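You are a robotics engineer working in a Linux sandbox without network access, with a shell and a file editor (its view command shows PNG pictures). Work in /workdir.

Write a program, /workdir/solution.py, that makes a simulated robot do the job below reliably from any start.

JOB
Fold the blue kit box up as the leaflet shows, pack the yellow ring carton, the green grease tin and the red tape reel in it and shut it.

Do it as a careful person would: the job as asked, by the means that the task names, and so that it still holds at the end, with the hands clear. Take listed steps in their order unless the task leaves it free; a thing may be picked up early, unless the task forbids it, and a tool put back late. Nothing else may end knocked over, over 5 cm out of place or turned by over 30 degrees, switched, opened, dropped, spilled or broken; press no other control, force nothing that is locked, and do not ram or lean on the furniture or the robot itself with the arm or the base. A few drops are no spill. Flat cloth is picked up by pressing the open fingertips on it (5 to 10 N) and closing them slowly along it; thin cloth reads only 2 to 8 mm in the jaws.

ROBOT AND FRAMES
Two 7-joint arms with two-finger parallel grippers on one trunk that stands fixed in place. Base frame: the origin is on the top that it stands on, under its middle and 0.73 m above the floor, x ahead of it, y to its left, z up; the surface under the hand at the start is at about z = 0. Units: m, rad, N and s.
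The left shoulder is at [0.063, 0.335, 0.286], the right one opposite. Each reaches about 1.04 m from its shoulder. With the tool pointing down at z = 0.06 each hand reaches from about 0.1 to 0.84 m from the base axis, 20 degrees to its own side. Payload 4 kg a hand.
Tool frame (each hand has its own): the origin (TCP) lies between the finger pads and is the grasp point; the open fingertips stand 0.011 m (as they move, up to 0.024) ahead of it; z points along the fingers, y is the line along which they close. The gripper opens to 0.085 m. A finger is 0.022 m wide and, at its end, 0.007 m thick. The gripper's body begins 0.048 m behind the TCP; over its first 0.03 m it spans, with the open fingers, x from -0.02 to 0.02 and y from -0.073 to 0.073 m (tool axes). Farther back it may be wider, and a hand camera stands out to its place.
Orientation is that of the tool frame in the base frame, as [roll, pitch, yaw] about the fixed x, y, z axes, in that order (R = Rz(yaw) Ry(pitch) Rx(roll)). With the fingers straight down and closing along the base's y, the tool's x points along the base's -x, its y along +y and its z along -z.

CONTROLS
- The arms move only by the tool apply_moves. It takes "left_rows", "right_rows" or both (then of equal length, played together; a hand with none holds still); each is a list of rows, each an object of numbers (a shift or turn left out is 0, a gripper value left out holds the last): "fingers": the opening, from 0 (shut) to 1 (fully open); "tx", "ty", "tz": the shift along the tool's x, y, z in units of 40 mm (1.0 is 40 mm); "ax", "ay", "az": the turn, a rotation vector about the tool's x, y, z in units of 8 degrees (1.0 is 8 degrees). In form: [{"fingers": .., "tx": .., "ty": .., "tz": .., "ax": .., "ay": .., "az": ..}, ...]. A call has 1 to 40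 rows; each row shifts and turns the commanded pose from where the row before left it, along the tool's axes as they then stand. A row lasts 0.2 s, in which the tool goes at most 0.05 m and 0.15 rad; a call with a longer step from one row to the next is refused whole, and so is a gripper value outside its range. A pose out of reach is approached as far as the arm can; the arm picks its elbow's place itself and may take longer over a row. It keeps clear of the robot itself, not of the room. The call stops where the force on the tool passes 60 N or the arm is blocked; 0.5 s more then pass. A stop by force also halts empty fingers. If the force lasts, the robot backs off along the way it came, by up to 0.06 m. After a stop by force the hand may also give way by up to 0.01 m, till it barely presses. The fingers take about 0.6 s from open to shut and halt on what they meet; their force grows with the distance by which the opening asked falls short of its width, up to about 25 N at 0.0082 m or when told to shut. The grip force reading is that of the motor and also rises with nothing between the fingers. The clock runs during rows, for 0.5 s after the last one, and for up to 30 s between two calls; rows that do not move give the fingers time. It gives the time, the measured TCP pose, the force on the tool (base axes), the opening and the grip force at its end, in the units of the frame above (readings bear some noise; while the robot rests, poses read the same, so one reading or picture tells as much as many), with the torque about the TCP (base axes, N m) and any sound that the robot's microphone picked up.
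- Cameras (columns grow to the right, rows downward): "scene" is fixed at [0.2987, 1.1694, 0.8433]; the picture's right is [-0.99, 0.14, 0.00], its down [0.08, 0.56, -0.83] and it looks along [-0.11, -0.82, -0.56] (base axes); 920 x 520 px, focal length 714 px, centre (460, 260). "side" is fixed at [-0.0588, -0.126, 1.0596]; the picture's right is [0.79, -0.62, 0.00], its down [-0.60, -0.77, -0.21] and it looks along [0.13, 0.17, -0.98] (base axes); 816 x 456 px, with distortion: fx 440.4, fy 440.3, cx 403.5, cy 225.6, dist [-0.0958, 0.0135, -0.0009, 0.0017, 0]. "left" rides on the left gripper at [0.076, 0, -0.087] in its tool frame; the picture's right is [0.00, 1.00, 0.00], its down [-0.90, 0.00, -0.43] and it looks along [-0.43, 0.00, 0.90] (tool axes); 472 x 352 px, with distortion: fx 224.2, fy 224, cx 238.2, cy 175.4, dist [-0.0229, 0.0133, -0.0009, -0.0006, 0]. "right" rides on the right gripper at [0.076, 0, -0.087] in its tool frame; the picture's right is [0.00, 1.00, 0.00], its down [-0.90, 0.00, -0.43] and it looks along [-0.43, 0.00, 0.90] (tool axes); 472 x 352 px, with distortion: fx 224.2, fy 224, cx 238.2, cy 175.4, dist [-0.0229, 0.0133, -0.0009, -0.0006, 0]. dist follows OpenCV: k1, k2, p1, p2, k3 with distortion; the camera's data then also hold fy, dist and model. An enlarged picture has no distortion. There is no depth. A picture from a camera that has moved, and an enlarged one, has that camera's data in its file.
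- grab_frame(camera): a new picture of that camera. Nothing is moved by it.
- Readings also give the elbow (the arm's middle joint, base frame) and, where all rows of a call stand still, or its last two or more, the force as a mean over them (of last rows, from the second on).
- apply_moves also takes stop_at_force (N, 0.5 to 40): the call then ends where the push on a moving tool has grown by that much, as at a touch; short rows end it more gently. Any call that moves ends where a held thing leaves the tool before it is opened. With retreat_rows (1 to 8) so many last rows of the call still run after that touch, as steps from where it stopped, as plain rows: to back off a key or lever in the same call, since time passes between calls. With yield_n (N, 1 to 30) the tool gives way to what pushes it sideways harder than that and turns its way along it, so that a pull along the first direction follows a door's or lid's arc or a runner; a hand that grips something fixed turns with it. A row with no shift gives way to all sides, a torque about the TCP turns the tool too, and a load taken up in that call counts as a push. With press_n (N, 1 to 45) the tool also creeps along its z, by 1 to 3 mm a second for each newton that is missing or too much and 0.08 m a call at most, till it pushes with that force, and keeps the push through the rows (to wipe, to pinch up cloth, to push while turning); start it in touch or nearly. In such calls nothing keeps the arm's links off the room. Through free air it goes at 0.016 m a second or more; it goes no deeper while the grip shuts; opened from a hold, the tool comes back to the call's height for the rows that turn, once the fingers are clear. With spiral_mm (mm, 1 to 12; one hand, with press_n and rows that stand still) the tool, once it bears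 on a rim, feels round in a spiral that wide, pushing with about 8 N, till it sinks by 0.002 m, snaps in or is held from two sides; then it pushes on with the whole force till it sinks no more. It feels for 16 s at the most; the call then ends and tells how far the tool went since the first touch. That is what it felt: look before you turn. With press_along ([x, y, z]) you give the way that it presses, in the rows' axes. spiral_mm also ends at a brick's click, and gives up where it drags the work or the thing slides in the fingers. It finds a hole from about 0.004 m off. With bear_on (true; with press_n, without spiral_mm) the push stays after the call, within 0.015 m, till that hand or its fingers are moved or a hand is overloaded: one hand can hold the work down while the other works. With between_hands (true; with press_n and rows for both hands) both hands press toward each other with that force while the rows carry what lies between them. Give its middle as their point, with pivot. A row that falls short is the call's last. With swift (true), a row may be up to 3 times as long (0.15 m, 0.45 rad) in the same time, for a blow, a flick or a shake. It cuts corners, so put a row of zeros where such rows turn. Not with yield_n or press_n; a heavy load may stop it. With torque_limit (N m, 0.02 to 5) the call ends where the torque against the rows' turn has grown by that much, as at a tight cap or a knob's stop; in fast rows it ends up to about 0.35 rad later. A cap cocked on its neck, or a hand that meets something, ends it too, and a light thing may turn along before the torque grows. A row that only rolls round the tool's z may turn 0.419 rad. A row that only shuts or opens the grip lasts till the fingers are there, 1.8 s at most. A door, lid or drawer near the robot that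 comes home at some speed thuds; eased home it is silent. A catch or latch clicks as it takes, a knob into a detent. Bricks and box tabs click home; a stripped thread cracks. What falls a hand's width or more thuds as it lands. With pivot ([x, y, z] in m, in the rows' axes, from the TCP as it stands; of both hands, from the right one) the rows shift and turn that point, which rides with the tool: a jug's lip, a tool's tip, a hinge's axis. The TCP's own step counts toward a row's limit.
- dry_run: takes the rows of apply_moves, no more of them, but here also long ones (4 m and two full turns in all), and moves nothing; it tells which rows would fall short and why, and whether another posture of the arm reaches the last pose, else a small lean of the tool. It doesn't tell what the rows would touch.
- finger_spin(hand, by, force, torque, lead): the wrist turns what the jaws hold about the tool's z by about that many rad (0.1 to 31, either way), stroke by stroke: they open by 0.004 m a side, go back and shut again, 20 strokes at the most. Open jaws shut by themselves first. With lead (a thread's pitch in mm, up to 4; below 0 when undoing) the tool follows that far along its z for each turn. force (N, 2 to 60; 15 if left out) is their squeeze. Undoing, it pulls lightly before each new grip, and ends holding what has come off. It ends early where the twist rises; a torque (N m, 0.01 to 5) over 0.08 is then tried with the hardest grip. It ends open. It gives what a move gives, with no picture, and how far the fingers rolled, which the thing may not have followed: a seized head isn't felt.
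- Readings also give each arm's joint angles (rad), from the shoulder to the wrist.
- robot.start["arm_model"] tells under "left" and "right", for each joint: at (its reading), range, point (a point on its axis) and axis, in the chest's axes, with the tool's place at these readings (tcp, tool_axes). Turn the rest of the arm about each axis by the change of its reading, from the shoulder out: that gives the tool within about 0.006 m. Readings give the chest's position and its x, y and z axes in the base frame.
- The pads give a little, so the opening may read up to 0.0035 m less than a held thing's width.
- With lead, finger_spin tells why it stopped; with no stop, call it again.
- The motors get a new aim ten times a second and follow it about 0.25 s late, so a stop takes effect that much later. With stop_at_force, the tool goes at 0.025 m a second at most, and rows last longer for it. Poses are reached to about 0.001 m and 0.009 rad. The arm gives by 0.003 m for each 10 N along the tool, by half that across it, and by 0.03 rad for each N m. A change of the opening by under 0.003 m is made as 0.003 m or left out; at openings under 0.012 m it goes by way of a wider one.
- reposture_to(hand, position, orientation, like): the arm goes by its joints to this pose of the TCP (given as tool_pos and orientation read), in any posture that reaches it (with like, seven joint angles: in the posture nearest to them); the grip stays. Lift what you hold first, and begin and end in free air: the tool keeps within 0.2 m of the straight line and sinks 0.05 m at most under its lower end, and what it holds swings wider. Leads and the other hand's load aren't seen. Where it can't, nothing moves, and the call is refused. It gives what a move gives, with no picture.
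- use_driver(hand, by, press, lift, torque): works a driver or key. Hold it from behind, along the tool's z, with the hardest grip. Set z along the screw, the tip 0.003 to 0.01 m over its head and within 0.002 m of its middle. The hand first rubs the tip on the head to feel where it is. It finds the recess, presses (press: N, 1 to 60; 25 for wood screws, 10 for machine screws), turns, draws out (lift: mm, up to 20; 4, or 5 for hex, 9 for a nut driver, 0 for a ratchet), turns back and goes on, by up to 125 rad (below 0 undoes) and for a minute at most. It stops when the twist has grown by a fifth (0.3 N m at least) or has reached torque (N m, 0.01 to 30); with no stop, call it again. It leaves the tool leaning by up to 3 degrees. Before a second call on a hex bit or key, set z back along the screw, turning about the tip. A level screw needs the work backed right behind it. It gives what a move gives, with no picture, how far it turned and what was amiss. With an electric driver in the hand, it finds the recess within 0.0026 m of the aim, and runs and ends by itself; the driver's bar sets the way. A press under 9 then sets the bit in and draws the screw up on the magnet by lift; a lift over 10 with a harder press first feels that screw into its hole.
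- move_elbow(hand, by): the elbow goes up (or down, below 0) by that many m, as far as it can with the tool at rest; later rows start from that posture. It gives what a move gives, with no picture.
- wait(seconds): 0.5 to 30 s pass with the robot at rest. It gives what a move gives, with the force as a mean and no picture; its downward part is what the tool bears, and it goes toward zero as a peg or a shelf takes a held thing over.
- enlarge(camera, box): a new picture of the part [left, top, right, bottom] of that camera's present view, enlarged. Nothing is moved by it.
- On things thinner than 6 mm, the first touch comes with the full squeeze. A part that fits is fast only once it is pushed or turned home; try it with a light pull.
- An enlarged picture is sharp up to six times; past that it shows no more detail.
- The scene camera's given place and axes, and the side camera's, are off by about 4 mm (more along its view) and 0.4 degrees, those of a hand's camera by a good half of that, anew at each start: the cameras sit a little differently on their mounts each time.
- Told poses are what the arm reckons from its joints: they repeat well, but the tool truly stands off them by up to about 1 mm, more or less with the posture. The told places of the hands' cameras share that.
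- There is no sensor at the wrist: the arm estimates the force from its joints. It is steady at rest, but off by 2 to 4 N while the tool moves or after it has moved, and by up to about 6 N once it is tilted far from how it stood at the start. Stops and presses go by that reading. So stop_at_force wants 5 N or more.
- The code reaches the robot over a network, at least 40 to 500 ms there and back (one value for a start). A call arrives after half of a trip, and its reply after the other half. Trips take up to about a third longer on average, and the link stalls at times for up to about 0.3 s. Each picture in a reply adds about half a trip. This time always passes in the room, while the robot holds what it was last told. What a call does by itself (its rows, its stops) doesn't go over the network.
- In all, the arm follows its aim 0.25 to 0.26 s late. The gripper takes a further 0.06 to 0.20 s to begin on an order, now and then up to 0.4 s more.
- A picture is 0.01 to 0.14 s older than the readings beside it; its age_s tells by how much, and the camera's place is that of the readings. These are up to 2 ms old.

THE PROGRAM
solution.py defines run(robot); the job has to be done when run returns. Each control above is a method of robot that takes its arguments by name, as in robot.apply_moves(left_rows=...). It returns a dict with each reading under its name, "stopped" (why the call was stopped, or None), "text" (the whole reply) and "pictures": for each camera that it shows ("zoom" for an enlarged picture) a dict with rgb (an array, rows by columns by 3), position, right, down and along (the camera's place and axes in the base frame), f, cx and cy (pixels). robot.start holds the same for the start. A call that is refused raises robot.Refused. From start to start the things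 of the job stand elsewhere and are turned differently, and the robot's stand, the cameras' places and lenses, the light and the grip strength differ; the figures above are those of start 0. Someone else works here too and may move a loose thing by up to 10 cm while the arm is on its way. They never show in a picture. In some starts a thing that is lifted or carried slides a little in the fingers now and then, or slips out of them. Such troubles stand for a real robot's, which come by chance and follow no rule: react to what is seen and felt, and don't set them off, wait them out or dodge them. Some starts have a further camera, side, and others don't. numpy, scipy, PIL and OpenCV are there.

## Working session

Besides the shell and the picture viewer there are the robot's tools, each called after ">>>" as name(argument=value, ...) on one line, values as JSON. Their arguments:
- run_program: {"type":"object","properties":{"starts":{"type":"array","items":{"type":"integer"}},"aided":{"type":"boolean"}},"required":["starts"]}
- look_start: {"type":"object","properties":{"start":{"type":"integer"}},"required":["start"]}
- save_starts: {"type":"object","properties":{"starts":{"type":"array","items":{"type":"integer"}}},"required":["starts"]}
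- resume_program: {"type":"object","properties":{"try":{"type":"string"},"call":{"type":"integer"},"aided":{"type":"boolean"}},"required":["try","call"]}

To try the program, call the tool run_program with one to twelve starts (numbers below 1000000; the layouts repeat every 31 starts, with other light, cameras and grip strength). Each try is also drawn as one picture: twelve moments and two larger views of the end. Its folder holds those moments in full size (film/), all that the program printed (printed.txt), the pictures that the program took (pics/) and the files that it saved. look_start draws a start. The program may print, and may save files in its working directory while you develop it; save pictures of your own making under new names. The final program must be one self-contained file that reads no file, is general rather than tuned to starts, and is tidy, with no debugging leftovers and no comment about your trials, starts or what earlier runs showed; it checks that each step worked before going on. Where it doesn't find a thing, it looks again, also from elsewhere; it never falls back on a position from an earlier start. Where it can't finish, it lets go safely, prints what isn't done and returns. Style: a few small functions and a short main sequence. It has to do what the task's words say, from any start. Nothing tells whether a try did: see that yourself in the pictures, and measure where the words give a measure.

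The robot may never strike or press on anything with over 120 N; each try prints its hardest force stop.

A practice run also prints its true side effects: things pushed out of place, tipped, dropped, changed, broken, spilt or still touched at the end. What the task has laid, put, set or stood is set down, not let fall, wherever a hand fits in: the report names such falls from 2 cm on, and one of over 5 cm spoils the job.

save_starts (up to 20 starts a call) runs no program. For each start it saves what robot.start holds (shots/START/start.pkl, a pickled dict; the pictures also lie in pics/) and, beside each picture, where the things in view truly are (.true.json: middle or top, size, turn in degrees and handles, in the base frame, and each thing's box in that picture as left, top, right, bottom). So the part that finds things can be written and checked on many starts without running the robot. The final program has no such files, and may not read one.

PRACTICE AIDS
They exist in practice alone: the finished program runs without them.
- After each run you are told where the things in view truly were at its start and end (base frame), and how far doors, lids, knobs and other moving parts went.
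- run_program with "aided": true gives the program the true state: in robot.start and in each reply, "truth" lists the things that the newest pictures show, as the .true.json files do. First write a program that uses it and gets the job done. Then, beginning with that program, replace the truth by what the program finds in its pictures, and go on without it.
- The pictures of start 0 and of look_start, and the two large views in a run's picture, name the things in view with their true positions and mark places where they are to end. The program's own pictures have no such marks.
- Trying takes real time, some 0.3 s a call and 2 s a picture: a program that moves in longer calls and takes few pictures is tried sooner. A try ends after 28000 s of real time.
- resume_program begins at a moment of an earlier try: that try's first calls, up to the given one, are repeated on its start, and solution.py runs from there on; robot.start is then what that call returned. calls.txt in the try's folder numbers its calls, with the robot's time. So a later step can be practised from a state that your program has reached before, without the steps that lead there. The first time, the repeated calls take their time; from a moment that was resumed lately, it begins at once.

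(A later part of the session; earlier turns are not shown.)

```bash
cd /workdir; cat src/d_jobs.py
```

```text
# ---------------------------------------------------------------- folding

OUTER, INNER = 1, -1
LID_LENGTH, WALL_LENGTH = 153.1, 39


def swept(world, *states):
    """Blocks for the box as it is, and as it will be with its hinges in each of these states."""
    blocks = standing(world.angles)
    for state in states:
        blocks += standing({**world.angles, **state}, set(PANELS) - set(carried_by(state)))
    return blocks


def swing_points(world, name, angles):
    """Points through which a panel and all on it pass, off the table, at these angles of its hinge."""
    points = np.vstack([box_points({**world.angles, name: angle}, 40, carried_by([name])) for angle in angles])
    return points[points[:, 2] > 5]


def pointing(p, name):
    """A hand's direction by its yaw, its lean toward its camera and its sway across that."""
    return turn(Z, getattr(p, name + "_yaw")) @ aim(0, getattr(p, name + "_lean"), getattr(p, name + "_sway"))


def pointing_ranges(name, lean, sway):
    return {name + "_yaw": (-200, 200), name + "_lean": (-lean, lean), name + "_sway": (-sway, sway)}


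def shut_fingers(x, y, z, direction):
    """The pose with the shut fingertips over x and y, and their lowest corner at z."""
    rise = PAD_HALF_WIDTH * abs(direction[..., 2, 0]) + PAD_THICKNESS * abs(direction[..., 2, 1])
    return shift(x, y, z + rise) @ direction @ shift(z=-tip(0))


def stroke(p, hinge, blocks, speed, points, width, tilt, pad=OUTER, pause=ROW_TIME, inward=0, sink=0, roll=None, twist=0):
    """The worker straddles a hinge, and the end of one pad's face follows (outward, up) points."""
    x, z, width, tilt = np.broadcast_arrays(*np.transpose(points), width, tilt)
    roll = p.roll if roll is None else roll
    poses = (place(*hinge) @ shift(x - inward + PAD_HALF_WIDTH * abs(sin(twist)), p.along,
                                   z - sink + PAD_HALF_WIDTH * abs(sin(roll)))
             @ turn(Z, twist) @ aim(90 * p.camera, tilt, roll) @ shift(0, -pad * p.camera * width / 2, -tip(width)))
    return Leg(WORKER, blocks, poses, width, speed, pause)


def stroke_ranges(along, roll):
    return {"camera": [-1, 1], "along": (-along, along), "roll": (-roll, roll)}


PEEL_RANGES = {"rock": [-1, 1], "squeeze": [6], "sink": [1.8]}
PEEL = SimpleNamespace(force=14, rock=11, lead=9, trail=5, ramp=13, hold=32)


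def peel(p, hinge, blocks, size, radius, width):
    """Get a pad under the edge of a flat panel, and bend the panel up a little.

    One corner of the pad lifts the edge by friction while the pad rocks onto its other corner,
    which is then turned in below the edge."""
    go = partial(stroke, p, hinge, blocks, width=width, tilt=4.5, roll=0, twist=-PEEL.lead * p.rock)
    a = np.arange(10, 36, 5)
    return [go(FAST, [(size + NEAR, HOVER)]), go(30, [(size + NEAR, NEAR)]), partial(catch_edge, hinge=hinge, choice=p),
            go(5, np.c_[size - np.array([0, 0.5, 1, 1.5, 2]), (0.5, 1, 2, 3, 3)], inward=p.squeeze, sink=p.sink,
               roll=PEEL.rock * p.rock * np.array([0.35, 0.7, 1, 1, 1]),
               twist=p.rock * np.array([-PEEL.lead] * 3 + [-1, PEEL.trail])),
            go(5, np.c_[size - radius * (1 - cos(a)) - 3, radius * sin(a) - 2.5], inward=p.squeeze, sink=p.sink,
               tilt=np.interp(a, (5, 15), (6, PEEL.ramp)), twist=PEEL.trail * p.rock * np.interp(a, (20, 35), (1, 0)),
               roll=p.roll + (PEEL.rock * p.rock - p.roll) * np.interp(a, (15, 35), (1, 0))),
            partial(edge_is_held, hinge=hinge)]


def in_line(p, hinge):
    """The cost of pushing out of line with the hand that holds, and of a rolled hand."""
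    offset = (p.hold_y - hinge[1]) * cos(hinge[2]) - (p.hold_x - hinge[0]) * sin(hinge[2]) - p.along
    return (offset / 12) ** 2 + (p.roll / 7) ** 2 + (p.along / 40) ** 2


def held_down(name, spot, force, blocks, card, ranges, work, taste, outcome):
    """A job for the worker, during which the helper presses the card down within spot."""
    def legs(p):
        def helper(z, speed):
            return Leg(HELPER, blocks, shut_fingers(p.hold_x, p.hold_y, z, pointing(p, "hold")), 0, speed)

        hover, *rest = work(p)
        return [helper(HOVER, FAST), hover, partial(still_there, frame=p.frame), helper(NEAR, 30),
                partial(bear_down, role=HELPER, force=force), *rest, helper(10, 8), helper(HOVER, FAST),
                partial(observe, expected=outcome)]

    return Job(name, {"hold_x": spot[0], "hold_y": spot[1], **pointing_ranges("hold", 30, 18), **ranges},
               legs, lambda p: taste(p) + (p.hold_lean / 25) ** 2 + (p.hold_sway / 11) ** 2, card=card)


def flap_job(world, name):
    """Fold a side, a wing or the lid's flap. Card springs back, so it is bent well over."""
    hinge, angle, failures = PANELS[name].hinge, world.angles[name], world.tries[f"fold the {name}"]
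    size, along, spot = ((39, 45, ((-45, 45), (-65, 65))) if name in SIDES else
                         (30.5, 25, ((-40, 40), (150, 255))) if name in WINGS else
                         (30.4, 35, ((-55, 55), (165, 245))))
    eared = any(world.angles[ear] > 30 for ear in carried_by([name])[1:])
    top = 93 if name == "lid flap" else 99 if eared else 170
    creep = 3 + 2 * failures if top > 100 else 1
    blocks = standing(world.angles, but=carried_by([name]))

    def work(p):
        go = partial(stroke, p, hinge, blocks, width=45, tilt=5)
        if angle < 15:
            legs, a = peel(p, hinge, blocks, size, size, 45), np.arange(45, 91, 15)
        else:
            a = np.linspace(np.clip(angle - 25, 15, 60), 90, 6)
            x, z = size * cos(a[0]) + 9, max(0, size * sin(a[0]) - 9)
            legs = [go(FAST, [(x, HOVER)]), go(25, [(x, z + 10)]), go(8, [(x, z)])]
        legs.append(go(8, np.c_[size * cos(a) - 2, np.maximum(size * sin(a) - 10, 0)],
                       inward=0.7 * p.squeeze * np.interp(a, (45, 90), (1, 0))))
        a, radius = np.linspace(90, top, 2 + (top - 90) // 10), size - 9
        arc = np.c_[radius * cos(a) - 2 * sin(a), 1.5 + radius * sin(a) + 2 * cos(a)]
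        widths = np.interp(a, (97, 132), (45, 22))
        return legs + [go(6, arc[1:], width=widths[1:]), partial(note_give, choice=p),
                       go(6, arc[-1:], width=widths[-1], sink=p.sink, pause=creep),
                       go(15, [*arc[-2::-2], (14, radius), (14, 45)], width=widths[-1]),
                       go(FAST, [(14, HOVER)], width=widths[-1])]

    return held_down(f"fold the {name}", spot, PEEL.hold,
                     swept(world, {name: 90}, {name: (90 + top) / 2}, {name: top}),
                     swing_points(world, name, np.arange(max(angle, 12), 91, 25)),
                     {**stroke_ranges(along, 18), **PEEL_RANGES}, work, partial(in_line, hinge=hinge),
                     {name: 51 if name == "lid flap" else 88,
                      **{ear: world.angles[ear] if eared else -15 for ear in carried_by([name])[1:]}})


def ear_job(world, name):
    """Shut fingers sweep an ear round into the box, then set its side upright again."""
    side = PANELS[name].parent
    sx, sy = np.sign(PANELS[name].hinge[:2])
    blocks = standing(world.angles, but=[name, side])

    def work(p):
        direction = pointing(p, "push")

        def against(speed, x, y, z, nx, ny, gap):
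            """The fingers stand this gap off upright card that faces (nx, ny) at x and y."""
            across = [direction[..., 0, i] * nx + direction[..., 1, i] * ny for i in (X, Y, Z)]
            reach = (CARD / 2 + gap + PAD_HALF_WIDTH * abs(across[X]) + 10 * abs(across[Y])
                     + np.maximum(across[Z], 0) * np.maximum(WALL_LENGTH - z, 0))
            poses = shift(x + reach * nx, y + reach * ny, z) @ direction @ shift(z=-tip(0))
            return Leg(WORKER, blocks, poses, 0, speed)

        def ear(speed, a, z=10, gap=0):
            a = np.array(a)
            return against(speed, sx * (82 - 34 * sin(a)), sy * (78.3 + 34 * cos(a)), np.array(z),
                           sx * cos(a), sy * sin(a), gap)

        def wall(speed, z, gap):
            return against(speed, sx * 81.5, sy * 50, np.array(z), sx, 0, np.array(gap))

        return [ear(FAST, -60, HOVER, 14), ear(FAST, -60, gap=14), ear(12, range(-60, 91, 15)),
                ear(12, np.linspace(100, 168, 7))._replace(pause=2), ear(15, 168, (10, 45, 58), 12),
                wall(FAST, (58, 28), 18), wall(8, 28, -4.5)._replace(pause=1), wall(15, 28, 14), wall(FAST, HOVER, 14)]

    def taste(p):
        return (p.push_lean / 10) ** 2 + (p.push_sway / 8) ** 2 + (np.hypot(p.hold_x, p.hold_y) / 60) ** 2

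    return held_down(f"fold the {name}", ((-55, 55), (-75, 75)), 24, swept(world, {name: 90}, {name: 140}),
                     swing_points(world, name, (30, 60)), pointing_ranges("push", 20, 15), work, taste, {name: 86, side: 88})


def front_job(world):
    """Raise the front wall, roll it over the ears and pinch it until its tabs click home."""
    hinge = PANELS["front wall"].hinge
    blocks = standing(world.angles, but=ROLLED + EARS)
    wall, top, inner = (world.angles[name] for name in ROLLED)

    def work(p):
        outside = partial(stroke, p, hinge, blocks, width=60, tilt=4)
        inside = partial(outside, pad=INNER)
        curl = [*peel(p, hinge, blocks, 82, 43, 60),
                outside(8, [(68, 26), (62, 34), (52.5, 44), (42, 53)], inward=p.squeeze * np.array([0.5, 0.3, 0.1, 0])),
                outside(10, [(25, 63), (7, 68), (-10, 67), (-25, 63)], width=(60, 50, 40, 30)),
                outside(8, [(-30, 58), (-32, 50), (-33, 42)], width=30, pause=1),
                outside(20, [(-22, 60), (0, 72), (30, 70), (56, 64)], width=(30, 40, 55, 60), pause=0),
                outside(25, [(56, 92)])]
        tip_in = [inside(FAST, [(58, 92), (58, 56)], width=0),
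                  inside(10, [(32, 58), (11, 61), (-5, 60), (-15, 54), (-21, 46), (-22, 41.5)], width=0,
                         tilt=(4, 4, 0, -5, -10, -12)),
                  partial(note_give, choice=p),
                  inside(6, [(-22, 41.5)] * 5 + [(-24, 41.5), (-28, 41)], width=(0, 0, 8, 16, 26, 34, 38),
                         tilt=[-12] * 6 + [0], sink=p.sink)]
        a = np.linspace(np.clip(wall - 15, 10, 45), 90, 7)
        arc = np.c_[WALL_LENGTH * cos(a) - 1, np.maximum(WALL_LENGTH * sin(a) - 9, 0)]
        straddle = [outside(FAST, [(arc[0, 0] + 16, 92)]), outside(25, [arc[0] + (16, 10)]),
                    outside(8, [arc[0] + (16, 0), *arc]), outside(6, [(-1, 37)] * 4, width=(60, 50, 40, 30), tilt=17)]
        legs = straddle if top + inner > 82 else tip_in if wall + top + inner > 60 else curl + tip_in
        legs += [inside(4, [(x, z)], width=width, tilt=tilt, sink=share * p.sink) for x, z, width, tilt, share in (
            (-30, 39, 35, 8, 1), (-30, 36, 33, 8, 1), (-29, 29, 31, 4, 0.7), (-25, 24, 26, 2, 0.4),
            (-27, 15, 28, 0, 0), (-26, 8, 27, 0, 0), (-20, 9, 21, 0, 0), (-15, 12, 16, 0, 0))]
        legs += [inside(4, [(-8, z)] * 2, width=9, tilt=tilt)._replace(width=0)
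                 for z, tilt in ((12, 0), (9, 8), (7, -8), (6, 4), (6, -8), (6, 4), (6, -8), (9, 0))]
        inside = partial(inside, tilt=0)
        return legs + [inside(6, [(-15, 15)] * 2, width=22), inside(30, [(-15, 62)], width=22),
                       inside(8, [(-6, 62), (-6, WALL_HEIGHT + NEAR - CARD)], width=0),
                       partial(bear_down, role=WORKER, force=30), inside(20, [(-6, HOVER + 15)], width=0)]

    return held_down("fold the front wall", ((-55, 55), (-10, 70)), 30, standing(world.angles),
                     swing_points(world, "front wall", (8, 25, 50)), {**stroke_ranges(10, 15), **PEEL_RANGES}, work,
                     partial(in_line, hinge=hinge), dict.fromkeys(ROLLED, 90))


def lift_job(world):
    """Swing the lid up by its flap, so that it stays off the table for a finger to get behind it."""
    hinge = PANELS["back wall"].hinge
    blocks = standing(world.angles, but=carried_by(["back wall"]))

    def work(p):
        def swing(speed, a, tilt, width, out=0, back=0):
            a, radius = np.array(a), LID_LENGTH + WALL_LENGTH
            poses = (place(*hinge) @ shift(radius * cos(a) + out, p.along, CARD / 2 + radius * sin(a))
                     @ aim(90 * p.camera, -np.array(tilt), p.roll) @ shift(z=-32 - np.array(back)))
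            return Leg(WORKER, blocks, poses, width, speed)

        low = world.angles["back wall"] + 0.8 * world.angles["lid"]
        up = np.linspace(low, 85, 18)[1:]
        return [swing(FAST, low, 0, 50, 10, HOVER - 10), swing(FAST, low, 0, 50, 10, 20), swing(8, low, 0, 50, 10),
                swing(8, [low] * 4, 0, np.array([35, 20, 3, 0]), np.array([7, 4, 0, 0])), swing(8, low, 0, 0),
                swing(25, up, (up - low) * 21 / (85 - low), 0), swing(35, (75, 60, 45, 30), 21, 0),
                swing(8, (30, 30), 21, 50), swing(FAST, 30, 21, 50, back=60)._replace(pause=1.5)]

    return held_down("raise the lid", ((-50, 50), (-50, 30)), 22,
                     swept(world, {"back wall": 45}, {"back wall": 85, "lid flap": 30}),
                     swing_points(world, "back wall", (3, 15, 30, 50, 70, 85)), stroke_ranges(35, 15), work,
                     lambda p: 0.3 * in_line(p, hinge) + (p.roll / 10) ** 2, {"back wall": 25, "lid": 3})


def close_job(world):
    """The worker tips the lid over from behind; the helper steadies the box and tucks the flap in."""
    hinge = PANELS["back wall"].hinge
    wall, lid, flap = (world.angles[name] for name in ("back wall", "lid", "lid flap"))
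    now, tipped = standing(world.angles), standing({**world.angles, "back wall": 90, "lid": 50})

    def way(angle):
        return np.stack([cos(angle), sin(angle)], -1)

    def legs(p):
        def edge(role, speed, points, lean, blocks=()):
            """The shut fingertips' edge that faces the lid follows (backward, up) points."""
            along, roll, flip = (getattr(p, f"{name}{role}") for name in ("along", "roll", "flip"))
            x, z = np.transpose(points)
            poses = (place(*hinge) @ shift(x, along, z) @ aim(90 - 90 * role, role * np.array(lean), roll)
                     @ shift(PAD_HALF_WIDTH) @ turn(Z, flip) @ shift(z=-tip(0)))
            return Leg(role, blocks, poses, 0, speed)

        def behind_lid(walls, lids, lean=25, gap=0):
            slope = np.add(walls, lids)
            corner = (0, CARD / 2) + WALL_LENGTH * way(walls) + 154.5 * way(slope) + CARD / 2 * way(slope - 90)
            return corner - 20 * way(np.maximum(slope, 90 - lean)) + gap * way(-lean)

        def on_flap(slopes, bends, radius=22, gap=0):
            slopes = np.minimum(slopes, max(180 - wall - lid, 12))
            ahead = 180 - slopes + np.maximum(bends, flap)
            return ((3, 40.3) + LID_LENGTH * way(180 - slopes) + radius * way(ahead)
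                    + (CARD / 2 + gap) * way(ahead - 90))

        def on_front(depth):
            return (-157.4, 45.4) + depth * way(-65)

        push, steady = partial(edge, WORKER), partial(edge, HELPER)
        start, walls = behind_lid(wall, lid, gap=35), np.linspace(wall, 90, 13)
        bent = max(lid, 10)
        lids = np.interp(np.arange(13), (0, 5), (lid, bent))
        if wall + lid < 150:
            tip_over = [
                steady(FAST, [on_front(-50)], 25, now), push(FAST, [start + (0, 70)], 25, now),
                partial(still_there, frame=p.frame),
                steady(FAST, [on_front(-8)], 25), steady(4, [on_front(5)], 25),
                push(FAST, [start], 25), push(8, [behind_lid(wall, lid, gap=-2)], 25),
                push(20, behind_lid(walls[:6], lids[:6], gap=-2), 25),
                push(20, behind_lid(walls[6:], lids[6:]), 25),
                push(20, behind_lid(90, np.linspace(bent, max(bent, 50), 9)), 25),
                steady(5, [on_front(-5)], 25), steady(FAST, [on_front(-35) - (30, 0)], 25, tipped),
                push(15, behind_lid(90, np.linspace(max(bent, 53), 62, 4), 28), 28),
                steady(FAST, [on_flap(28, 51, 60) + (0, 40), on_flap(28, 51, gap=15)], 28),
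                steady(6, on_flap((28, 25, 22), 52), 28),
                push(FAST, [behind_lid(90, 62, 28) + 30 * way(62), (15, 100), (15, 25)], (28, 15, 15)),
                push(6, [(3, 25)], 15)]
        else:
            tip_over = [steady(FAST, [on_flap(28, 0, gap=20) + (-10, 50)], 28, now), push(FAST, [(20, 100)], 15, now),
                        partial(still_there, frame=p.frame), push(FAST, [(15, 25)], 15), push(6, [(3, 25)], 15),
                        steady(FAST, [on_flap(28, 0, gap=15)], 28), steady(6, on_flap((28, 25, 22), 52), 28)]
        return [*tip_over,
                steady(5, on_flap([20] + [18] * 7, (54, 58, 68, 78, 88, 98, 108, 117)), (24, 20, *[18] * 6)),
                steady(5, on_flap((15, 12, 9.5), (114, 111, 108)), (17, 16, 15)),
                steady(5, [on_flap(9.5, 108) + (-20, 4)], 15),
                steady(FAST, [on_flap(9.5, 108) + (-20, 40), (-116, 90)], (15, 10)),
                *[leg for z in (60, 54, 48, 42.5) for leg in (steady(6, [(-116, z)], 10), gently)],
                steady(6, [(-116, 62)], 10),
                push(FAST, [(20, 25), (30, 110)], 15), steady(FAST, [(-140, 130)], 10),
                partial(observe, expected={"back wall": 88, "lid": 90, "lid flap": 90})]

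    def taste(p):
        return sum((getattr(p, f"along{role}") / 20) ** 2 + (getattr(p, f"roll{role}") / 9) ** 2
                   for role in (WORKER, HELPER))

    return Job("shut the lid", {f"{name}{role}": span for role in (WORKER, HELPER) for name, span in (
        ("along", (-35, 35)), ("roll", (-20, 20)), ("flip", [0, 180]))}, legs, taste,
               card=swing_points(world, "back wall", (wall, 60, 90)))


# ---------------------------------------------------------------- moving the box and the items

SLOTS = {"ring carton": (0, 39), "grease tin": (-32, -22), "tape reel": (32, -22)}


def watching(p, points):
    """The cost of an idle helper that does not have these points of the box's frame in view."""
    return 4 * (1 - in_view(free_hand(p, HELPER)[:, 0], points, 420).mean(-1, keepdims=True))


def carry_job(world, target):
    """Slide the box along the way to the target, as far as the arm goes.

    It is pinched by a raised side, or, while it lies flat, dragged by both fingertips."""
    raised = [np.sign(PANELS[name].hinge[0]) for name in SIDES if 70 < world.angles[name] < 105]
    frames = inverse(world.frame) @ box_way(world, target, np.linspace(0, 1, 4))[0]
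    blocks = standing(world.angles)
    passing = [Block(into @ inverse(frame), half + 20, 0) for into, half, _ in blocks for frame in frames]
    wide, shut, high = (28, 0, 0) if raised else (70, 70, 6)

    def legs(p):
        if raised:
            slope = np.where(p.wall < 0, *(world.angles[name] for name in SIDES))
            grip = (place(81.5 * p.wall, 0, 90 - 90 * p.wall) @ shift(15 * cos(slope), p.along, 16)
                    @ aim(90 * p.camera, 90 - slope, p.roll) @ shift(z=-tip(0)))
        else:
            grip = (place(p.x, p.y, p.yaw) @ shift(z=PAD_HALF_WIDTH * abs(sin(p.roll)) - 1) @ aim(0, p.roll)
                    @ shift(z=-tip(wide)))
        way = inverse(p.frame) @ box_way(world, target, p.share * np.linspace(0, 1, 13))
        near, above = shift(z=high) @ grip, shift(z=HOVER - 16 * bool(raised)) @ grip
        return [Leg(HELPER, passing, free_hand(p, HELPER), OPEN, FAST), Leg(WORKER, blocks, above, wide, FAST),
                partial(still_there, frame=p.frame), Leg(WORKER, (), near, wide, 25),
                Leg(WORKER, (), grip.repeat(3, 1), shut, 4), Leg(WORKER, (), way[:, 1:] @ grip, shut, 20),
                Leg(WORKER, (), (way[:, -1:] @ near).repeat(2, 1), wide, 25),
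                Leg(WORKER, (), way[:, -1:] @ above, wide, FAST), partial(observe, moved_to=(p.frame @ way)[0, -1])]

    def taste(p):
        arrival = (inverse(p.frame) @ box_way(world, target, p.share))[:, 0]
        off_middle = p.along if raised else np.hypot(p.x, p.y - 40) / 2
        return (25 * (1 - p.share) + (p.roll / 10) ** 2 + (off_middle / 35) ** 2
                + watching(p, apply(arrival, box_points(world.angles, 200)[::6])))

    ranges = ({"wall": raised, **stroke_ranges(45, 20)} if raised else
              {"x": (-30, 30), "y": (-40, 220), "yaw": (-200, 200), "roll": (-25, 25)})
    return Job("move the box", {"share": (0.25, 1), **ranges, **free_ranges(HELPER)}, legs, taste)


def item_job(world, name, title, ranges, goal, taste, packing):
    """Pick an item up and set it down at goal(p), a pose in the box's frame."""
    item = ITEMS[name]
    blocks = standing(world.angles) + [item_block(other, inverse(world.frame) @ world.item_pose(other))
                                       for other in world.packed]
    distant = [Block(into, half + 20, rounding) for into, half, rounding in blocks]
    wide, firm, loose = min(item.width + 30, OPEN), item.width - 7, item.width + 7
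    in_hand = world.held and {"side": [world.worker],
                              "lean": [-np.degrees(np.arcsin(world.arms.pose[world.worker][2, 0]))]}

    def legs(p):
        grip = (shift(z=4 + PAD_HALF_WIDTH * abs(sin(p.lean))) @ turn(Z, p.grip_yaw) @ aim(0, p.lean)
                @ shift(z=-tip(item.width)))
        source, target = inverse(p.frame) @ world.item_pose(name), goal(p)

        def at(pose, heights, width, speed):
            return Leg(WORKER, blocks, pose @ shift(z=np.array(heights)) @ grip, width, speed)

        pick = [at(source, HOVER, wide, FAST), partial(item_still_there, name=name), at(source, 22, wide, FAST),
                at(source, 0, wide, 10), at(source, (0, 0, 0), firm, 10), partial(take_hold, name=name),
                at(source, (10, HOVER), firm, 25)]
        return [Leg(HELPER, distant, free_hand(p, HELPER), OPEN, FAST), *([] if in_hand else pick),
                at(target, HOVER, firm, FREE_WAY),
                partial(still_there, frame=p.frame), at(target, 12, firm, 20), at(target, -0.5, firm, 4),
                partial(put_down, name=name, pose=target[0, 0], packing=packing),
                at(target, (-0.5, -0.5), loose, 4), at(target, (20, HOVER), loose, 20),
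                partial(item_in_place, name=name)]

    turning = (-200, 200) if item.round else [0, 180]
    return Job(title, {"grip_yaw": turning, "put_yaw": turning, "lean": (-35, 35), **ranges, **free_ranges(HELPER),
                       **(in_hand or {})},
               legs, lambda p: taste(p) + (p.lean / 15) ** 2 + watching(p, lifted(INSIDE, CARD)), name)


def pack_job(world, name):
    others = [item_block(other, place(*world.items[other][:3])) for other in world.packed]
    slot = np.array(SLOTS[name])

    def goal(p):
        return shift(z=CARD) @ place(p.x, p.y, p.put_yaw)

    def taste(p):
        rim = apply(goal(p), item_rim(name))
        spare = np.minimum(np.minimum(rim[..., :2] - INSIDE[0], INSIDE[1] - rim[..., :2]).min((-1, -2)),
                           gap_to_blocks(rim, 0, others) - 6)
        return 3 * np.maximum(-spare, 0) + (np.hypot(p.x - slot[0], p.y - slot[1]) / 5) ** 2 / (1 + 9 * len(others))

    return item_job(world, name, f"pack the {name}", {"x": (-45, 45), "y": (-40, 45)}, goal, taste, True)


def aside_job(world, name, frames):
    """Put an item down on bare table, well away from the box at each of these frames."""
    outline = apply(frames, box_points(world.angles, 60)).reshape(-1, 3)[:, :2]
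    others = np.array([world.item_pose(other)[:2, 3] for other in world.items if other != name])

    def taste(p):
        spot = np.c_[p.x, p.y]
        near_box, near_item = (length(spot[:, None] - points).min(1) for points in (outline, others))
        spare = np.min([world.room.floor_gap(lifted(spot, 0)) - 50, world.room.gap(lifted(spot, 60)) - 60,
                        near_box - 70, near_item - 90], 0)
        return (2 * np.maximum(-spare, 0) + 0.1 * np.maximum(130 - near_box, 0)
                + 0.01 * length(spot - frames[-1, :2, 3]))[:, None]

    return item_job(world, name, f"set the {name} aside", {"x": (-100, 750), "y": (-750, 750)},
                    lambda p: inverse(p.frame) @ place(p.x, p.y, p.put_yaw), taste, False)
```

```bash
cd /workdir; cat src/e_main.py; cat src/dev.py; cat exp/r1.py
```

```text
# ---------------------------------------------------------------- checking

MOST_YIELD = 24
HINGE_GROUPS = [ROLLED, ["back wall", "lid"], *([name] for name in SIDES + EARS + WINGS + ["lid flap"])]


def locate_box(world, pictures, guess=None, unsure=(), hinges=False):
    """Bring the box up to date, and with hinges also those of them that don't look as expected."""
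    fit = fit_box(pictures, world.box if guess is None else guess, unsure)
    for group in HINGE_GROUPS * hinges:
        if fit.share > 0.3 and any(fit.misses[name] > max(fit.hits[name], 6) for name in carried_by(group)):
            other = fit_box(pictures, rough_angles(pictures, fit.values, group), group)
            fit = other if other.share > fit.share + 0.01 else fit
    if fit.share > 0.6:
        world.box = fit.values
        return fit


def locate_item(world, pictures, name, reach=130):
    """Bring an item up to date from the surest sighting within reach of where it was."""
    pose = world.item_pose(name)
    for seen in sightings(pictures, name):
        distance = length(pose[:2, 3] - seen[:2])
        if distance < reach and seen.doubt < (11 if distance < 20 and reach < 50 else 5):
            old_yaw = bearing(pose[0, 0], pose[1, 0])
            pose = place(seen.x, seen.y, old_yaw + wrap(2 * (seen.yaw - old_yaw)) / 2 * (not ITEMS[name].round))
            world.put(name, pose)
            return True
    return False


def look_at(world, points, reach=400):
    """Pictures of these points from new places."""
    old = dict(world.arms.pose)

    def worth(tools):
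        return sum(30 * in_view(tool, points, reach).mean(-1) - 4 * tool[:, :2, 0] @ old[side][:2, 0]
                   for side, tool in tools.items())

    return look_from(world, worth)


def observe(world, expected=(), moved_to=None):
    """See what has become of the box, from other places too if the first look does not tell."""
    world.expect(dict(expected), moved_to)
    pictures, wanted = world.pictures(), carried_by(list(expected)[:1] or ["base"])
    for looks_left in range(3, -1, -1):
        fit = locate_box(world, pictures, None, expected, True)
        if not fit:
            guess = rough_place(pictures + world.pictures(world.fixed_cameras), world.box, 220 - 30 * looks_left, 45)
            fit = locate_box(world, pictures, guess, expected, True)
        if fit and (sum(fit.hits[name] for name in wanted) >= 8 or looks_left < 2):
            for name in set(world.items) - set(world.packed) - {world.held}:
                locate_item(world, pictures, name)
            return
        pictures = look_at(world, apply(world.frame, box_points(world.angles, 120, wanted if fit else PANELS)))
    raise Trouble("the box is not to be seen")


def find_item(world, name):
    """Look for an item round where it was, and then farther afield."""
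    for attempt in range(6):
        ring = lifted(COMPASS[::4] * (90 + 60 * max(attempt - 2, 0)) + world.item_pose(name)[:2, 3], 0)
        pictures = look_at(world, ring, 380 + 40 * attempt) if attempt else world.pictures()
        if locate_item(world, pictures + world.pictures(world.fixed_cameras * (attempt > 0)), name, 160 + 200 * attempt):
            x, y, yaw = spot_of(inverse(world.frame) @ world.item_pose(name))
            if name not in world.packed and (abs(np.array([x, y])) < 70).all():
                world.packed.append(name)
                world.items[name] = x, y, yaw
            return
    raise Trouble(f"the {name} is not to be seen")


def still_there(world, frame):
    if not locate_box(world, world.pictures()):
        raise Trouble("the box is not as it was")
    distance, angle = apart(np.reshape(frame, (4, 4)), world.frame)
    if distance > 15 or angle > 5:
        raise Trouble("the box has moved")


def item_still_there(world, name):
    world.sought = name
    if not locate_item(world, world.pictures([HANDS[world.worker]]), name, 22):
        raise Trouble(f"the {name} is not where it was")


def push_on(world, role, via, way, force, stiffness):
    """Go by these shifts in the box's frame, then on along way until the hand meets this force.

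    Returns how far along way the hand was sent, and how far of that it gave way."""
    arms, side, axes = world.arms, world.worker * role, world.frame[:3, :3]
    start, depth, way = arms.pose[side], force / stiffness, axes @ way
    world.idle_force = arms.reading(side, "ft_force")
    steps = [Step({side: shift(*axes @ point) @ start}, {}, 6) for point in via]
    for tries_left in range(5, -1, -1):
        arms.play(steps + [Step({side: shift(*axes @ via[-1] + depth * way) @ start}, {}, 6)] * 2)
        steps, met = [], (world.idle_force - arms.reading(side, "ft_force")) @ way
        yielded = (arms.pose[side] - arms.measured(side))[:3, 3] @ way
        if met > (0.9 if tries_left else 0.6) * force or yielded > MOST_YIELD - 2:
            return depth, yielded
        depth += np.clip((force - met) * yielded / met, 1.5, MOST_YIELD - yielded) if met > 5 else 4
    raise Trouble("the card gives no resistance")


def bear_down(world, role, force):
    push_on(world, role, [(0, 0, CARD - NEAR)], (0, 0, -1), force, 5.5)


def catch_edge(world, hinge, choice):
    """Run the pad along the table against a flat panel's edge, which also shows where that is.

    An arm that pushes toward its own shoulder tends to rise, so it is aimed a little down."""
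    out, on_table = np.array([cos(hinge[2]), sin(hinge[2]), 0]), np.array([0, 0, -NEAR - 1.8])
    reach = (inverse(world.frame) @ (world.arms.pose[world.worker] - shoulder(world.worker)))[:2, 3]
    way = (0, 0, -max(0.2 * reach @ out[:2] / length(reach), -0.05)) - out
    depth, yielded = push_on(world, WORKER, [on_table, on_table - NEAR * out], way, PEEL.force, 2.4)
    beyond = np.clip(depth - yielded - 1, -5, 10)
    world.expect({}, world.frame @ shift(*-beyond * out))
    choice.squeeze, choice.sink = depth - beyond, 1.8 - depth * way[Z]


def note_give(world, choice):
    """How far the card has pushed the worker up, so that the next legs can make up for it."""
    arms = world.arms
    choice.sink = np.clip((arms.measured(world.worker) - arms.pose[world.worker])[Z, 3], 0, 10)


def edge_is_held(world, hinge):
    push = world.arms.reading(world.worker, "ft_force") - world.idle_force
    if push @ world.frame[:3, :3] @ (cos(hinge[2]), sin(hinge[2]), 0) < 3.5:
        raise Trouble("the edge has slipped off the pad")


def gently(world):
    if world.arms.reading(-world.worker, "ft_force")[Z] > 20:
        raise Trouble("the lid does not go down")


def in_fingers(world, name):
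    return -5.5 < world.arms.opening(world.worker) - ITEMS[name].width < 4


def take_hold(world, name):
    if not in_fingers(world, name):
        raise Trouble(f"the {name} is not in the fingers")
    world.held = name


def put_down(world, name, pose, packing):
    take_hold(world, name)
    world.held = None
    world.packed += [name] * packing
    world.put(name, world.frame @ pose)


def item_in_place(world, name):
    pictures = world.pictures()
    locate_box(world, pictures)
    if not locate_item(world, pictures, name, 30):
        pose = world.item_pose(name)
        world.packed = [other for other in world.packed if other != name]
        world.put(name, pose)
        raise Trouble(f"the {name} is not where it was put")
    world.sought = None


# ---------------------------------------------------------------- doing the work

CONTENT, MOVING, PATIENCE, MOST_TROUBLE = 22, 8, 8, 20


def perform(world, job, choice):
    """Go through a job's legs. After each check they are laid out anew by what it showed."""
    arms, side = world.arms, int(choice.side[0, 0])
    world.worker = side
    world.tries[job.name] += 1
    travel(world, *starts(world, job, choice))
    legs, steps = job.legs(choice), []
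    for index in range(len(legs)):
        leg = legs[index]
        if isinstance(leg, Leg) and leg.speed is not FREE_WAY:
            hand, poses = side * leg.role, world.frame @ leg.poses[0]
            steps += [Step({hand: pose}, {hand: width}, leg.speed)
                      for pose, width in zip(poses, np.broadcast_to(leg.width, len(poses)))]
            steps += steps[-1:] * round(leg.pause / ROW_TIME)
            continue
        arms.play(steps, carrying=bool(world.held))
        steps = []
        if isinstance(leg, Leg):
            travel(world, {side * leg.role: world.frame @ leg.poses[0, 0]}, {})
        else:
            leg(world)
            choice.frame = world.frame[None, None]
            legs = job.legs(choice)


def arrange(world, jobs):
    """One of the jobs and a way to do it, after moving the box or an item where that is needed."""
    for effort in (1, 1, 2, 2, 3, 3, 4, 4):
        options = [(job, plan(world, job, effort=effort)) for job in jobs]
        if not any(choice and choice.cost < CONTENT for _, choice in options):
            options += [(job, plan(world, job, moving=True, effort=effort + 1)) for job in jobs]
        options = [(job, choice) for job, choice in options if choice]
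        if not options:
            continue
        job, choice = min(options, key=lambda option: option[1].cost + MOVING * hasattr(option[1], "dx"))
        if choice.in_the_way:
            first = aside_job(world, choice.in_the_way[0], np.array([world.frame, choice.frame[0, 0]]))
        elif hasattr(choice, "dx"):
            first = carry_job(world, choice)
        else:
            return job, choice
        way = plan(world, first, effort=effort + 1)
        if way and not way.in_the_way:
            perform(world, first, way)
    raise Trouble(f"no way was found to {jobs[0].name}")


def let_go(world):
    """Let go of the card and take both hands up, the worker first."""
    arms = world.arms
    if world.held and not in_fingers(world, world.held):
        world.put(world.held, arms.pose[world.worker])
        world.held = None
    for side in (world.worker, -world.worker):
        pose, width = arms.pose[side], arms.width[side]
        if side == world.worker and not world.held:
            width = min(max(width, arms.opening(side)) + 8, OPEN)
        with suppress(Trouble):
            arms.play([Step({}, {side: width}, FAST)] * 2
                      + [Step({side: shift(z=max(0, HOVER + 10 - pose[2, 3])) @ pose}, {}, 15)])


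def recover(world):
    """After trouble: let go and look afresh."""
    let_go(world)
    look_at(world, apply(world.frame, box_points(world.angles, 120)))
    observe(world)
    if world.sought and not world.held:
        find_item(world, world.sought)
        world.sought = None


def lid_height(angles):
    return WALL_LENGTH * sin(angles["back wall"]) + LID_LENGTH * sin(angles["back wall"] + angles["lid"])


def next_jobs(world):
    """The jobs that may come next in the leaflet's order, going by how the box now stands."""
    def short(names, angle):
        return [name for name in names if angles[name] < angle - 4 * min(world.tries[f"fold the {name}"], 3)]

    angles = world.angles
    if world.held:
        return [aside_job(world, world.held, world.frame[None])]
    clicked = world.arms.clicks >= 2 or world.tries["fold the front wall"] > 2
    if not clicked or angles["front wall"] < 75 or angles["wall top"] + angles["inner wall"] < 150:
        return ([flap_job(world, name) for name in short(SIDES, 84)]
                or [ear_job(world, name) for name in short(EARS, 78)] or [front_job(world)])
    if lid_height(angles) < 48 and angles["lid"] < 45:
        return ([flap_job(world, name) for name in short(WINGS, 82)]
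                or [flap_job(world, name) for name in short(["lid flap"], 40)] or [lift_job(world)])
    return ([pack_job(world, name) for name in ITEMS if name not in world.packed][:1]
            or ([close_job(world)] if angles["back wall"] + angles["lid"] < 172 else []))


def work(world):
    """Do one job after another until none is left."""
    troubled = False
    while world.tries["get past trouble"] < MOST_TROUBLE:
        try:
            if troubled:
                recover(world)
            troubled, jobs = False, next_jobs(world)
            if not jobs:
                return
            if world.tries[jobs[0].name] >= PATIENCE:
                break
            perform(world, *arrange(world, jobs))
        except Trouble as trouble:
            print("Trouble:", str(trouble)[:110])
            world.tries["get past trouble"] += 1
            troubled = True
    raise Trouble(f"could not {jobs[0].name}")


def run(robot):
    world = World(robot)
    try:
        survey(world)
        work(world)
        print("The box is folded, packed and shut.")
    except Trouble as trouble:
        let_go(world)
        print(f"Not done: {trouble}; that and the steps after it are left.")


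# ================================================================ development only
import pickle, time, os
np.set_printoptions(precision=1, suppress=True, linewidth=200)


class Tap:
    """Wraps the robot: keeps the truth, and the pictures with their readings."""
    def __init__(self, robot):
        self.r, self.start, self.Refused = robot, robot.start, robot.Refused
        self.truth, self.n, self.shots, self.now = {}, 0, [], 0
        self.note(robot.start)

    def note(self, reply):
        self.now = reply.get('time', self.now)
        for t in reply.get('truth') or []:
            self.truth[t['name'].replace('blue kit box ', '')] = dict(t, at=self.now)
        return reply

    def __getattr__(self, name):
        def call(**k):
            self.n += 1
            return self.note(getattr(self.r, name)(**k))
        return call
import glob, copy
OVERRIDE, LIMIT, UNTIL, TALK = False, 4, None, True
ORIGINAL = False
class Stop(Exception): pass
LOG = {'pics': [], 'looks': [], 'states': []}
short = lambda n: ''.join(w[0] for w in n.split())


def truth_box(tap, values, since):
    v = values.copy(); fresh = []
    b = tap.truth.get('blue kit box')
    if b and b['at'] >= since:
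        v[:3] = b['centre'][0] * 1000, b['centre'][1] * 1000, values[2] + wrap(b['yaw'] - values[2]); fresh += [0, 1, 2]
    for i, n in enumerate(HINGES):
        t = tap.truth.get(n)
        if t and t['at'] >= since: v[3 + i] = t['now']; fresh.append(3 + i)
    return v, fresh


def dump():
    pickle.dump(LOG, open('log.pkl', 'wb'))


def instrument(tap):
    G = globals()
    picture0, locate0, item0, perform0, arrange0 = World.picture, locate_box, locate_item, perform, arrange

    def picture(self, camera, reply=None):
        first = reply is not None
        reply = reply or self.arms.call('grab_frame', camera=camera)
        pic = picture0(self, camera, reply)
        pic.index, pic.time = len(LOG['pics']), tap.now
        LOG['pics'].append(dict(camera=camera, first=first, balls=pic.robot_balls, mount=self.mounts[camera], time=tap.now,
                                data={k: v for k, v in reply['pictures'][camera].items() if k != 'rgb'}))
        return pic
    World.picture = picture

    settle0 = Arms.settle
    def settle(self):
        d = [length(1000 * self.reading(s, "elbow") - elbow_place(joints(self.pose[s], s), s)) for s in HANDS]
        m = [apart(self.pose[s], self.measured(s)) for s in HANDS]
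        LOG.setdefault('drift', []).append((tap.n, d, m))
        if max(d) > 110 or np.max(m) > 8: print(f' (drift {max(d):.0f} short {np.max(m):.0f} @{tap.n})', end='')
        settle0(self)
    Arms.settle = settle

    def locate(world, pictures, guess=None, unsure=(), hinges=False):
        prior = world.box.copy()
        ok = locate0(world, pictures, guess, unsure, hinges)
        true, fresh = truth_box(tap, world.box, pictures[0].time - 0.01)
        LOG['looks'].append(dict(kind='box', pics=[p.index for p in pictures], prior=prior, unsure=list(unsure), fit=world.box.copy(), ok=ok and ok.share, true=true, fresh=fresh, job=LOG.get('job')))
        names = ['x', 'y', 'yaw'] + [short(n) for n in HINGES]
        err = true - world.box
        bad = [f'{names[i]} {world.box[i]:.0f}/{true[i]:.0f}' for i in fresh if abs(err[i]) > (3 if i < 2 else 1.5 if i == 2 else 7) and names[i] not in ('wt', 'iw') and not (names[i].endswith('e') and true[i] < 0)]
        if (bad or not ok) and TALK: print(' !' + ('' if ok else 'LOST'), ','.join(bad[:4]), end=';')
        if unsure and ok: print(' >', ' '.join(f'{short(n)}={true[3 + HINGES.index(n)]:.0f}' for n in unsure if n in list(unsure)[:1] or not n.endswith('ear')), f'mv{length(true[:2] - prior[:2]):.0f}', f'clicks {world.arms.clicks}' * ('front wall' in unsure), end='')
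        if OVERRIDE and fresh:
            if abs(err[:2]).max() > 3 or abs(err[2]) > 1.5: world.box[:3] = true[:3]
            world.box[3:] = np.where(abs(err[3:]) > 7, true[3:], world.box[3:])
            return ok or Fit(world.box, 1, dict.fromkeys(PANELS, 9), {})
        return ok
    G['locate_box'] = locate

    def locate_it(world, pictures, name, reach=130):
        prior = world.item_pose(name)
        ok = item0(world, pictures, name, reach)
        t = tap.truth.get(ITEMS[name].colour + ' ' + name); t = t if t and t['at'] >= pictures[0].time - 0.01 else None
        LOG['looks'].append(dict(kind='item', name=name, pics=[p.index for p in pictures], prior=prior, reach=reach, fit=world.item_pose(name), ok=ok, true=t, packed=name in world.packed, box=world.box.copy()))
        if t:
            true = place(t['centre'][0] * 1000, t['centre'][1] * 1000, t['yaw']); d = length(true[:2, 3] - world.item_pose(name)[:2, 3])
            if TALK and (d > (4 if reach < 100 else 15) and ok or not ok and reach < 100): print(' !', name, 'seen' if ok else 'unseen', f'off {d:.0f}', end='; ')
            if OVERRIDE and reach < 100 and (d > 3 or not ok) and length(true[:2, 3] - prior[:2, 3]) < reach:
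                old = spot_of(prior)[2]; world.put(name, place(*true[:2, 3], old + wrap(2 * (t['yaw'] - old)) / 2 * (not ITEMS[name].round))); return True
        return ok
    G['locate_item'] = locate_it

    def perf(world, job, c):
        LOG['job'] = job.name; save(world)
        if world.tries[job.name] >= (14 if job.name.startswith('move') else LIMIT) or UNTIL and job.name.startswith(UNTIL): print('STOP before', job.name, [int(a) for a in world.box[3:]]); raise Stop
        print(f"[{tap.n} {tap.now:.0f}s] {job.name.replace('fold the ', '').replace('the ', '')} {'RL'[int(c.side[0, 0]) > 0]}{c.cost:.0f}/{c.slack:.0f}", end='')
        LOG.setdefault('choices', []).append((tap.n, tap.now, job.name, {k: float(v[0, 0]) for k, v in vars(c).items() if np.shape(v) == (1, 1)}, world.box.copy()))
        try: perform0(world, job, c)
        except Trouble as e: print(' ', end=''); raise
        finally: dump()
        print()
    G['perform'] = perf

    def save(world):
        LOG['states'].append(dict(n=tap.n, time=tap.now, world={k: copy.deepcopy(v) for k, v in vars(world).items() if k not in ('robot', 'arms', 'room')},
                                  arms={k: copy.deepcopy(v) for k, v in vars(world.arms).items() if k not in ('robot', 'readings')},
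                                  where=np.r_[world.arms.measured(LEFT)[:3, 3], world.arms.measured(RIGHT)[:3, 3]]))
        if not os.path.exists('room.pkl'):
            room = {k: v for k, v in vars(world.room).items() if k not in ('pictures', 'space')}; pickle.dump(room, open('room.pkl', 'wb'))

    def arr(world, *a, **k):
        save(world); return arrange0(world, *a, **k)
    G['arrange'] = arr


def load_room(folder):
    room = Room.__new__(Room); vars(room).update(pickle.load(open(folder + '/room.pkl', 'rb')))
    room.space = signed_distance(np.arange(0, 800, room.STEP) < room.heights[..., None], room.STEP)
    return room


def restore(tap):
    if 'left_tool_pos' not in tap.start: tap.start = dict(tap.start, **tap.wait(seconds=0.5))
    tap.start.setdefault('pictures', {})
    world = World(tap); where = np.r_[world.arms.measured(LEFT)[:3, 3], world.arms.measured(RIGHT)[:3, 3]]
    for f in sorted(glob.glob('/workdir/runs/*/log.pkl'))[::-1]:
        if 'from' in pickle.load(open(f, 'rb')) and ORIGINAL: continue
        for s in pickle.load(open(f, 'rb'))['states']:
            if abs(s['time'] - tap.start['time']) < 30 and abs(s['where'] - where).max() < 1.5:
                vars(world).update(s['world']); world.tries = Counter(); vars(world.arms).update(s['arms']); world.room = load_room(os.path.dirname(f)); tap.n = s['n']; LOG['from'] = (os.path.dirname(f).split('/')[-1], s['n'])
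                return world
    raise Exception('no state')


run0 = run


def run(robot):
    tap = Tap(robot); instrument(tap)
    if robot.start.get('time', 1) > 0:
        world = restore(tap); G = globals(); G['World'] = lambda r: world; G['survey'] = lambda w: None
    try: run0(tap)
    except Stop: pass
    finally: dump(); print(f'end {tap.now:.0f}s cpu {time.process_time():.0f}')
```

```bash
cd /workdir; ls runs | tail -40; ls runs/*/room.pkl | wc -l; cat vlog.py; cat t4.py; cat fake.py | head -120
```

```text
068_start9
069_start0
069_start11
069_start14
069_start15
069_start17
069_start5
080_start11
080_start14
080_start15
080_start5
081_start15
082_start11
083_start14
084_start5
085_start15
086_start11
087_start5
088_start11
088_start14
088_start2
088_start3
088_start5
088_start6
089_start5
090_start5
091_start14
092_start11
093_start14
094_start11
095_start11
096_start33
096_start35
096_start37
096_start39
096_start42
096_start45
097_start45
098_start45
099_start39
55
# offline access to logged pictures and looks
import sys,os,glob,pickle
os.environ['OMP_NUM_THREADS']=os.environ['OPENBLAS_NUM_THREADS']='1'
exec(''.join(open(f).read() for f in sorted(glob.glob('/workdir/src/[a-e]_*.py'))+['/workdir/src/dev.py']))
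cv2.setNumThreads(1)
from PIL import Image
short = lambda n: ''.join(w[0] for w in n.split())
NAMES=['x','y','yaw']+[short(n) for n in HINGES]
class Log:
    def __init__(s,folder):
        s.folder='/workdir/runs/'+folder; s.L=pickle.load(open(s.folder+'/log.pkl','rb'))
        files=sorted(glob.glob(s.folder+'/pics/*.png'),key=lambda f:(int(os.path.basename(f).split('_')[0]),f)); first=[f for f in files if os.path.basename(f).startswith('000_')]; rest=[f for f in files if f not in first]
        s.files=[]
        for p in s.L['pics']:
            if p['first']: s.files.append(s.folder+f"/pics/000_{p['camera']}.png")
            else:
                while not rest[0].endswith(p['camera']+'.png'): rest.pop(0)
                s.files.append(rest.pop(0))
        s.looks=s.L['looks']
    def rgb(s,i): return np.array(Image.open(s.files[i]).convert('RGB'))
    def pic(s,i):
        p=s.L['pics'][i]; P=Picture(p['camera'],dict(p['data'],rgb=s.rgb(i)),[q for q in s.L['pics'] if q['camera']==p['camera']][-1]['mount'],p['balls']); P.file=s.files[i]
        d=p['data']; lens=np.eye(3); lens[:2,:2],lens[:2,2]=np.diag(P.focal),P.centre
        P.show=cv2.undistort(s.rgb(i),lens,np.array(d.get('dist',np.zeros(5)),float)); return P
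RUNS=['055_start12','055_start15','058_start4','058_start8','066_start3','066_start9','069_start11','069_start5','088_start11','088_start14','088_start2','088_start3','088_start6']
def draw(P,values,k=3,crop=True):
    im=cv2.resize(P.show,None,fx=k,fy=k,interpolation=cv2.INTER_CUBIC)
    marks,px,nr=blue_borders(P,box_state(values)); ok=abs(border_offsets(P,px,nr,3))<2
    for p,o in zip(px,ok): cv2.circle(im,tuple(((p+.5)*k).astype(int)),2,(0,255,0) if o else (255,0,0),-1)
    return im
# offline run of the planner on a layout, with perfect sight
import sys,os,glob
os.environ['OMP_NUM_THREADS']=os.environ['OPENBLAS_NUM_THREADS']='1'
exec(''.join(open(f).read() for f in sorted(glob.glob('src/[a-e]_*.py'))+['src/dev.py']))
from fake import Fake
from layouts import things
def make(n):
    f=Fake(n,globals()); w=World(f); T=things(n); b=T['blue kit box']
    w.box[:3]=b['centre'][0]*1000,b['centre'][1]*1000,b['yaw']
    for k,it in ITEMS.items():
        t=T.get(it.colour+' '+k) or {'centre':[-.0,-.55],'yaw':0}; w.items[k]=(t['centre'][0]*1000,t['centre'][1]*1000,t['yaw'])
    seen=[w.picture(c,f.start) for c in w.mounts]
    l=T.get('leaflet') or {'centre':{10:[-.30,.2],26:[-.34,-.2]}[n],'yaw':90}
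    L=place(l['centre'][0]*1000,l['centre'][1]*1000,l['yaw'])
    global from_above
    real=from_above; of=Room.find_table
    def find(s):
        global from_above
        of(s)
        if n not in (10,26):
            q=apply(inverse(s.frame@L*1 if False else s.frame),L[None,:3,3])[0]
        from_above=lambda pics,c,P:~((abs(apply(inverse(L),P)[...,:2])<(225,108)).all(-1))
    Room.find_table=find; w.room=Room(seen,w.frame,w.items.values()); Room.find_table=of; from_above=real
    w.arms.get_ready(); return f,w
def observe(world,expected=(),moved_to=None): world.expect(dict(expected),moved_to)
def still_there(world,frame): pass
def item_still_there(world,name): pass
def item_in_place(world,name): pass
def bear_down(world,role,force): pass
def catch_edge(world,hinge,choice): pass
def note_give(world,choice): pass
def gently(world): pass
def edge_is_held(world,hinge): pass
def take_hold(world,name): world.held=name
op=perform
def perform(world,job,c):
    t=world.robot.t; op(world,job,c)
    short=''.join(x[0] for x in job.name.split()[2:]) if job.name.startswith('fold') else job.name.split()[0]
    out.append(f"{short}:{'RL'[int(c.side[0,0])>0]}{c.cost:.0f}/{c.slack:.0f}"+(f"{world.box[:3].round().astype(int).tolist()}" if short=='move' else ''))
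    if V: print('  ',out[-1],f'{world.robot.t-t:.0f}s',{k:round(float(v[0,0]),1) for k,v in vars(c).items() if np.shape(v)==(1,1)})
V='-v' in sys.argv
if __name__=='__main__':
  for n in [int(a) for a in sys.argv[1:] if a!='-v']:
    f,w=make(n); out=[]; t0=time.process_time()
    try:
        for _ in range(30):
            jobs=next_jobs(w)
            if not jobs: break
            perform(w,*arrange(w,jobs))
    except Trouble as e: out.append('TROUBLE '+str(e))
    except ValueError as e:
        if V: raise
        out.append('ERR '+str(e)[:40])
    print(n,f'sim {f.t:.0f} cpu {time.process_time()-t0:.0f}',' '.join(out),flush=True)
import pickle,numpy as np
from scipy.spatial.transform import Rotation
class Fake:
    class Refused(Exception): pass
    def __init__(s,n,G,drop=()):
        s.G=G; s.start=pickle.load(open(f'/workdir/shots/{n}/start.pkl','rb')); s.st=dict(s.start); s.t=0; s.calls=0; s.pics=0
        for k in drop: s.start['pictures'].pop(k,None)
    def put(s,h,p,R):
        side=1 if h=='left' else -1; T=s.G['shift'](*p*1000); T[:3,:3]=R
        s.st[h+'_tool_pos']=p; s.st[h+'_orientation']=Rotation.from_matrix(R).as_euler('xyz'); s.st[h+'_elbow']=s.G['elbow_place'](s.G['joints'](T,side),side)/1000
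    def reply(s,dt): s.t+=dt; s.calls+=1; s.st['time']=s.t; return dict(s.st,stopped=None,text='')
    def apply_moves(s,**k):
        for h in('left','right'):
            p=np.array(s.st[h+'_tool_pos']); R=Rotation.from_euler('xyz',s.st[h+'_orientation']).as_matrix()
            for r in k.get(h+'_rows',[]):
                t=np.array([r['tx'],r['ty'],r['tz']])*.04; a=np.radians([r['ax'],r['ay'],r['az']])*8
                assert np.linalg.norm(t)<=.05 and np.linalg.norm(a)<=.15
                p=p+R@t; R=R@Rotation.from_rotvec(a).as_matrix(); s.st[h+'_opening']=r['fingers']*.085
            s.put(h,p,R)
        return s.reply(.8+.2*len(k['left_rows']))
    def reposture_to(s,hand,position,orientation,like): s.put(hand,np.array(position),Rotation.from_euler('xyz',orientation).as_matrix()); return s.reply(4)
    def wait(s,seconds): return s.reply(seconds)
    def grab_frame(s,camera): s.pics+=1; s.t+=.4; return dict(s.st,pictures=s.start['pictures'])
```

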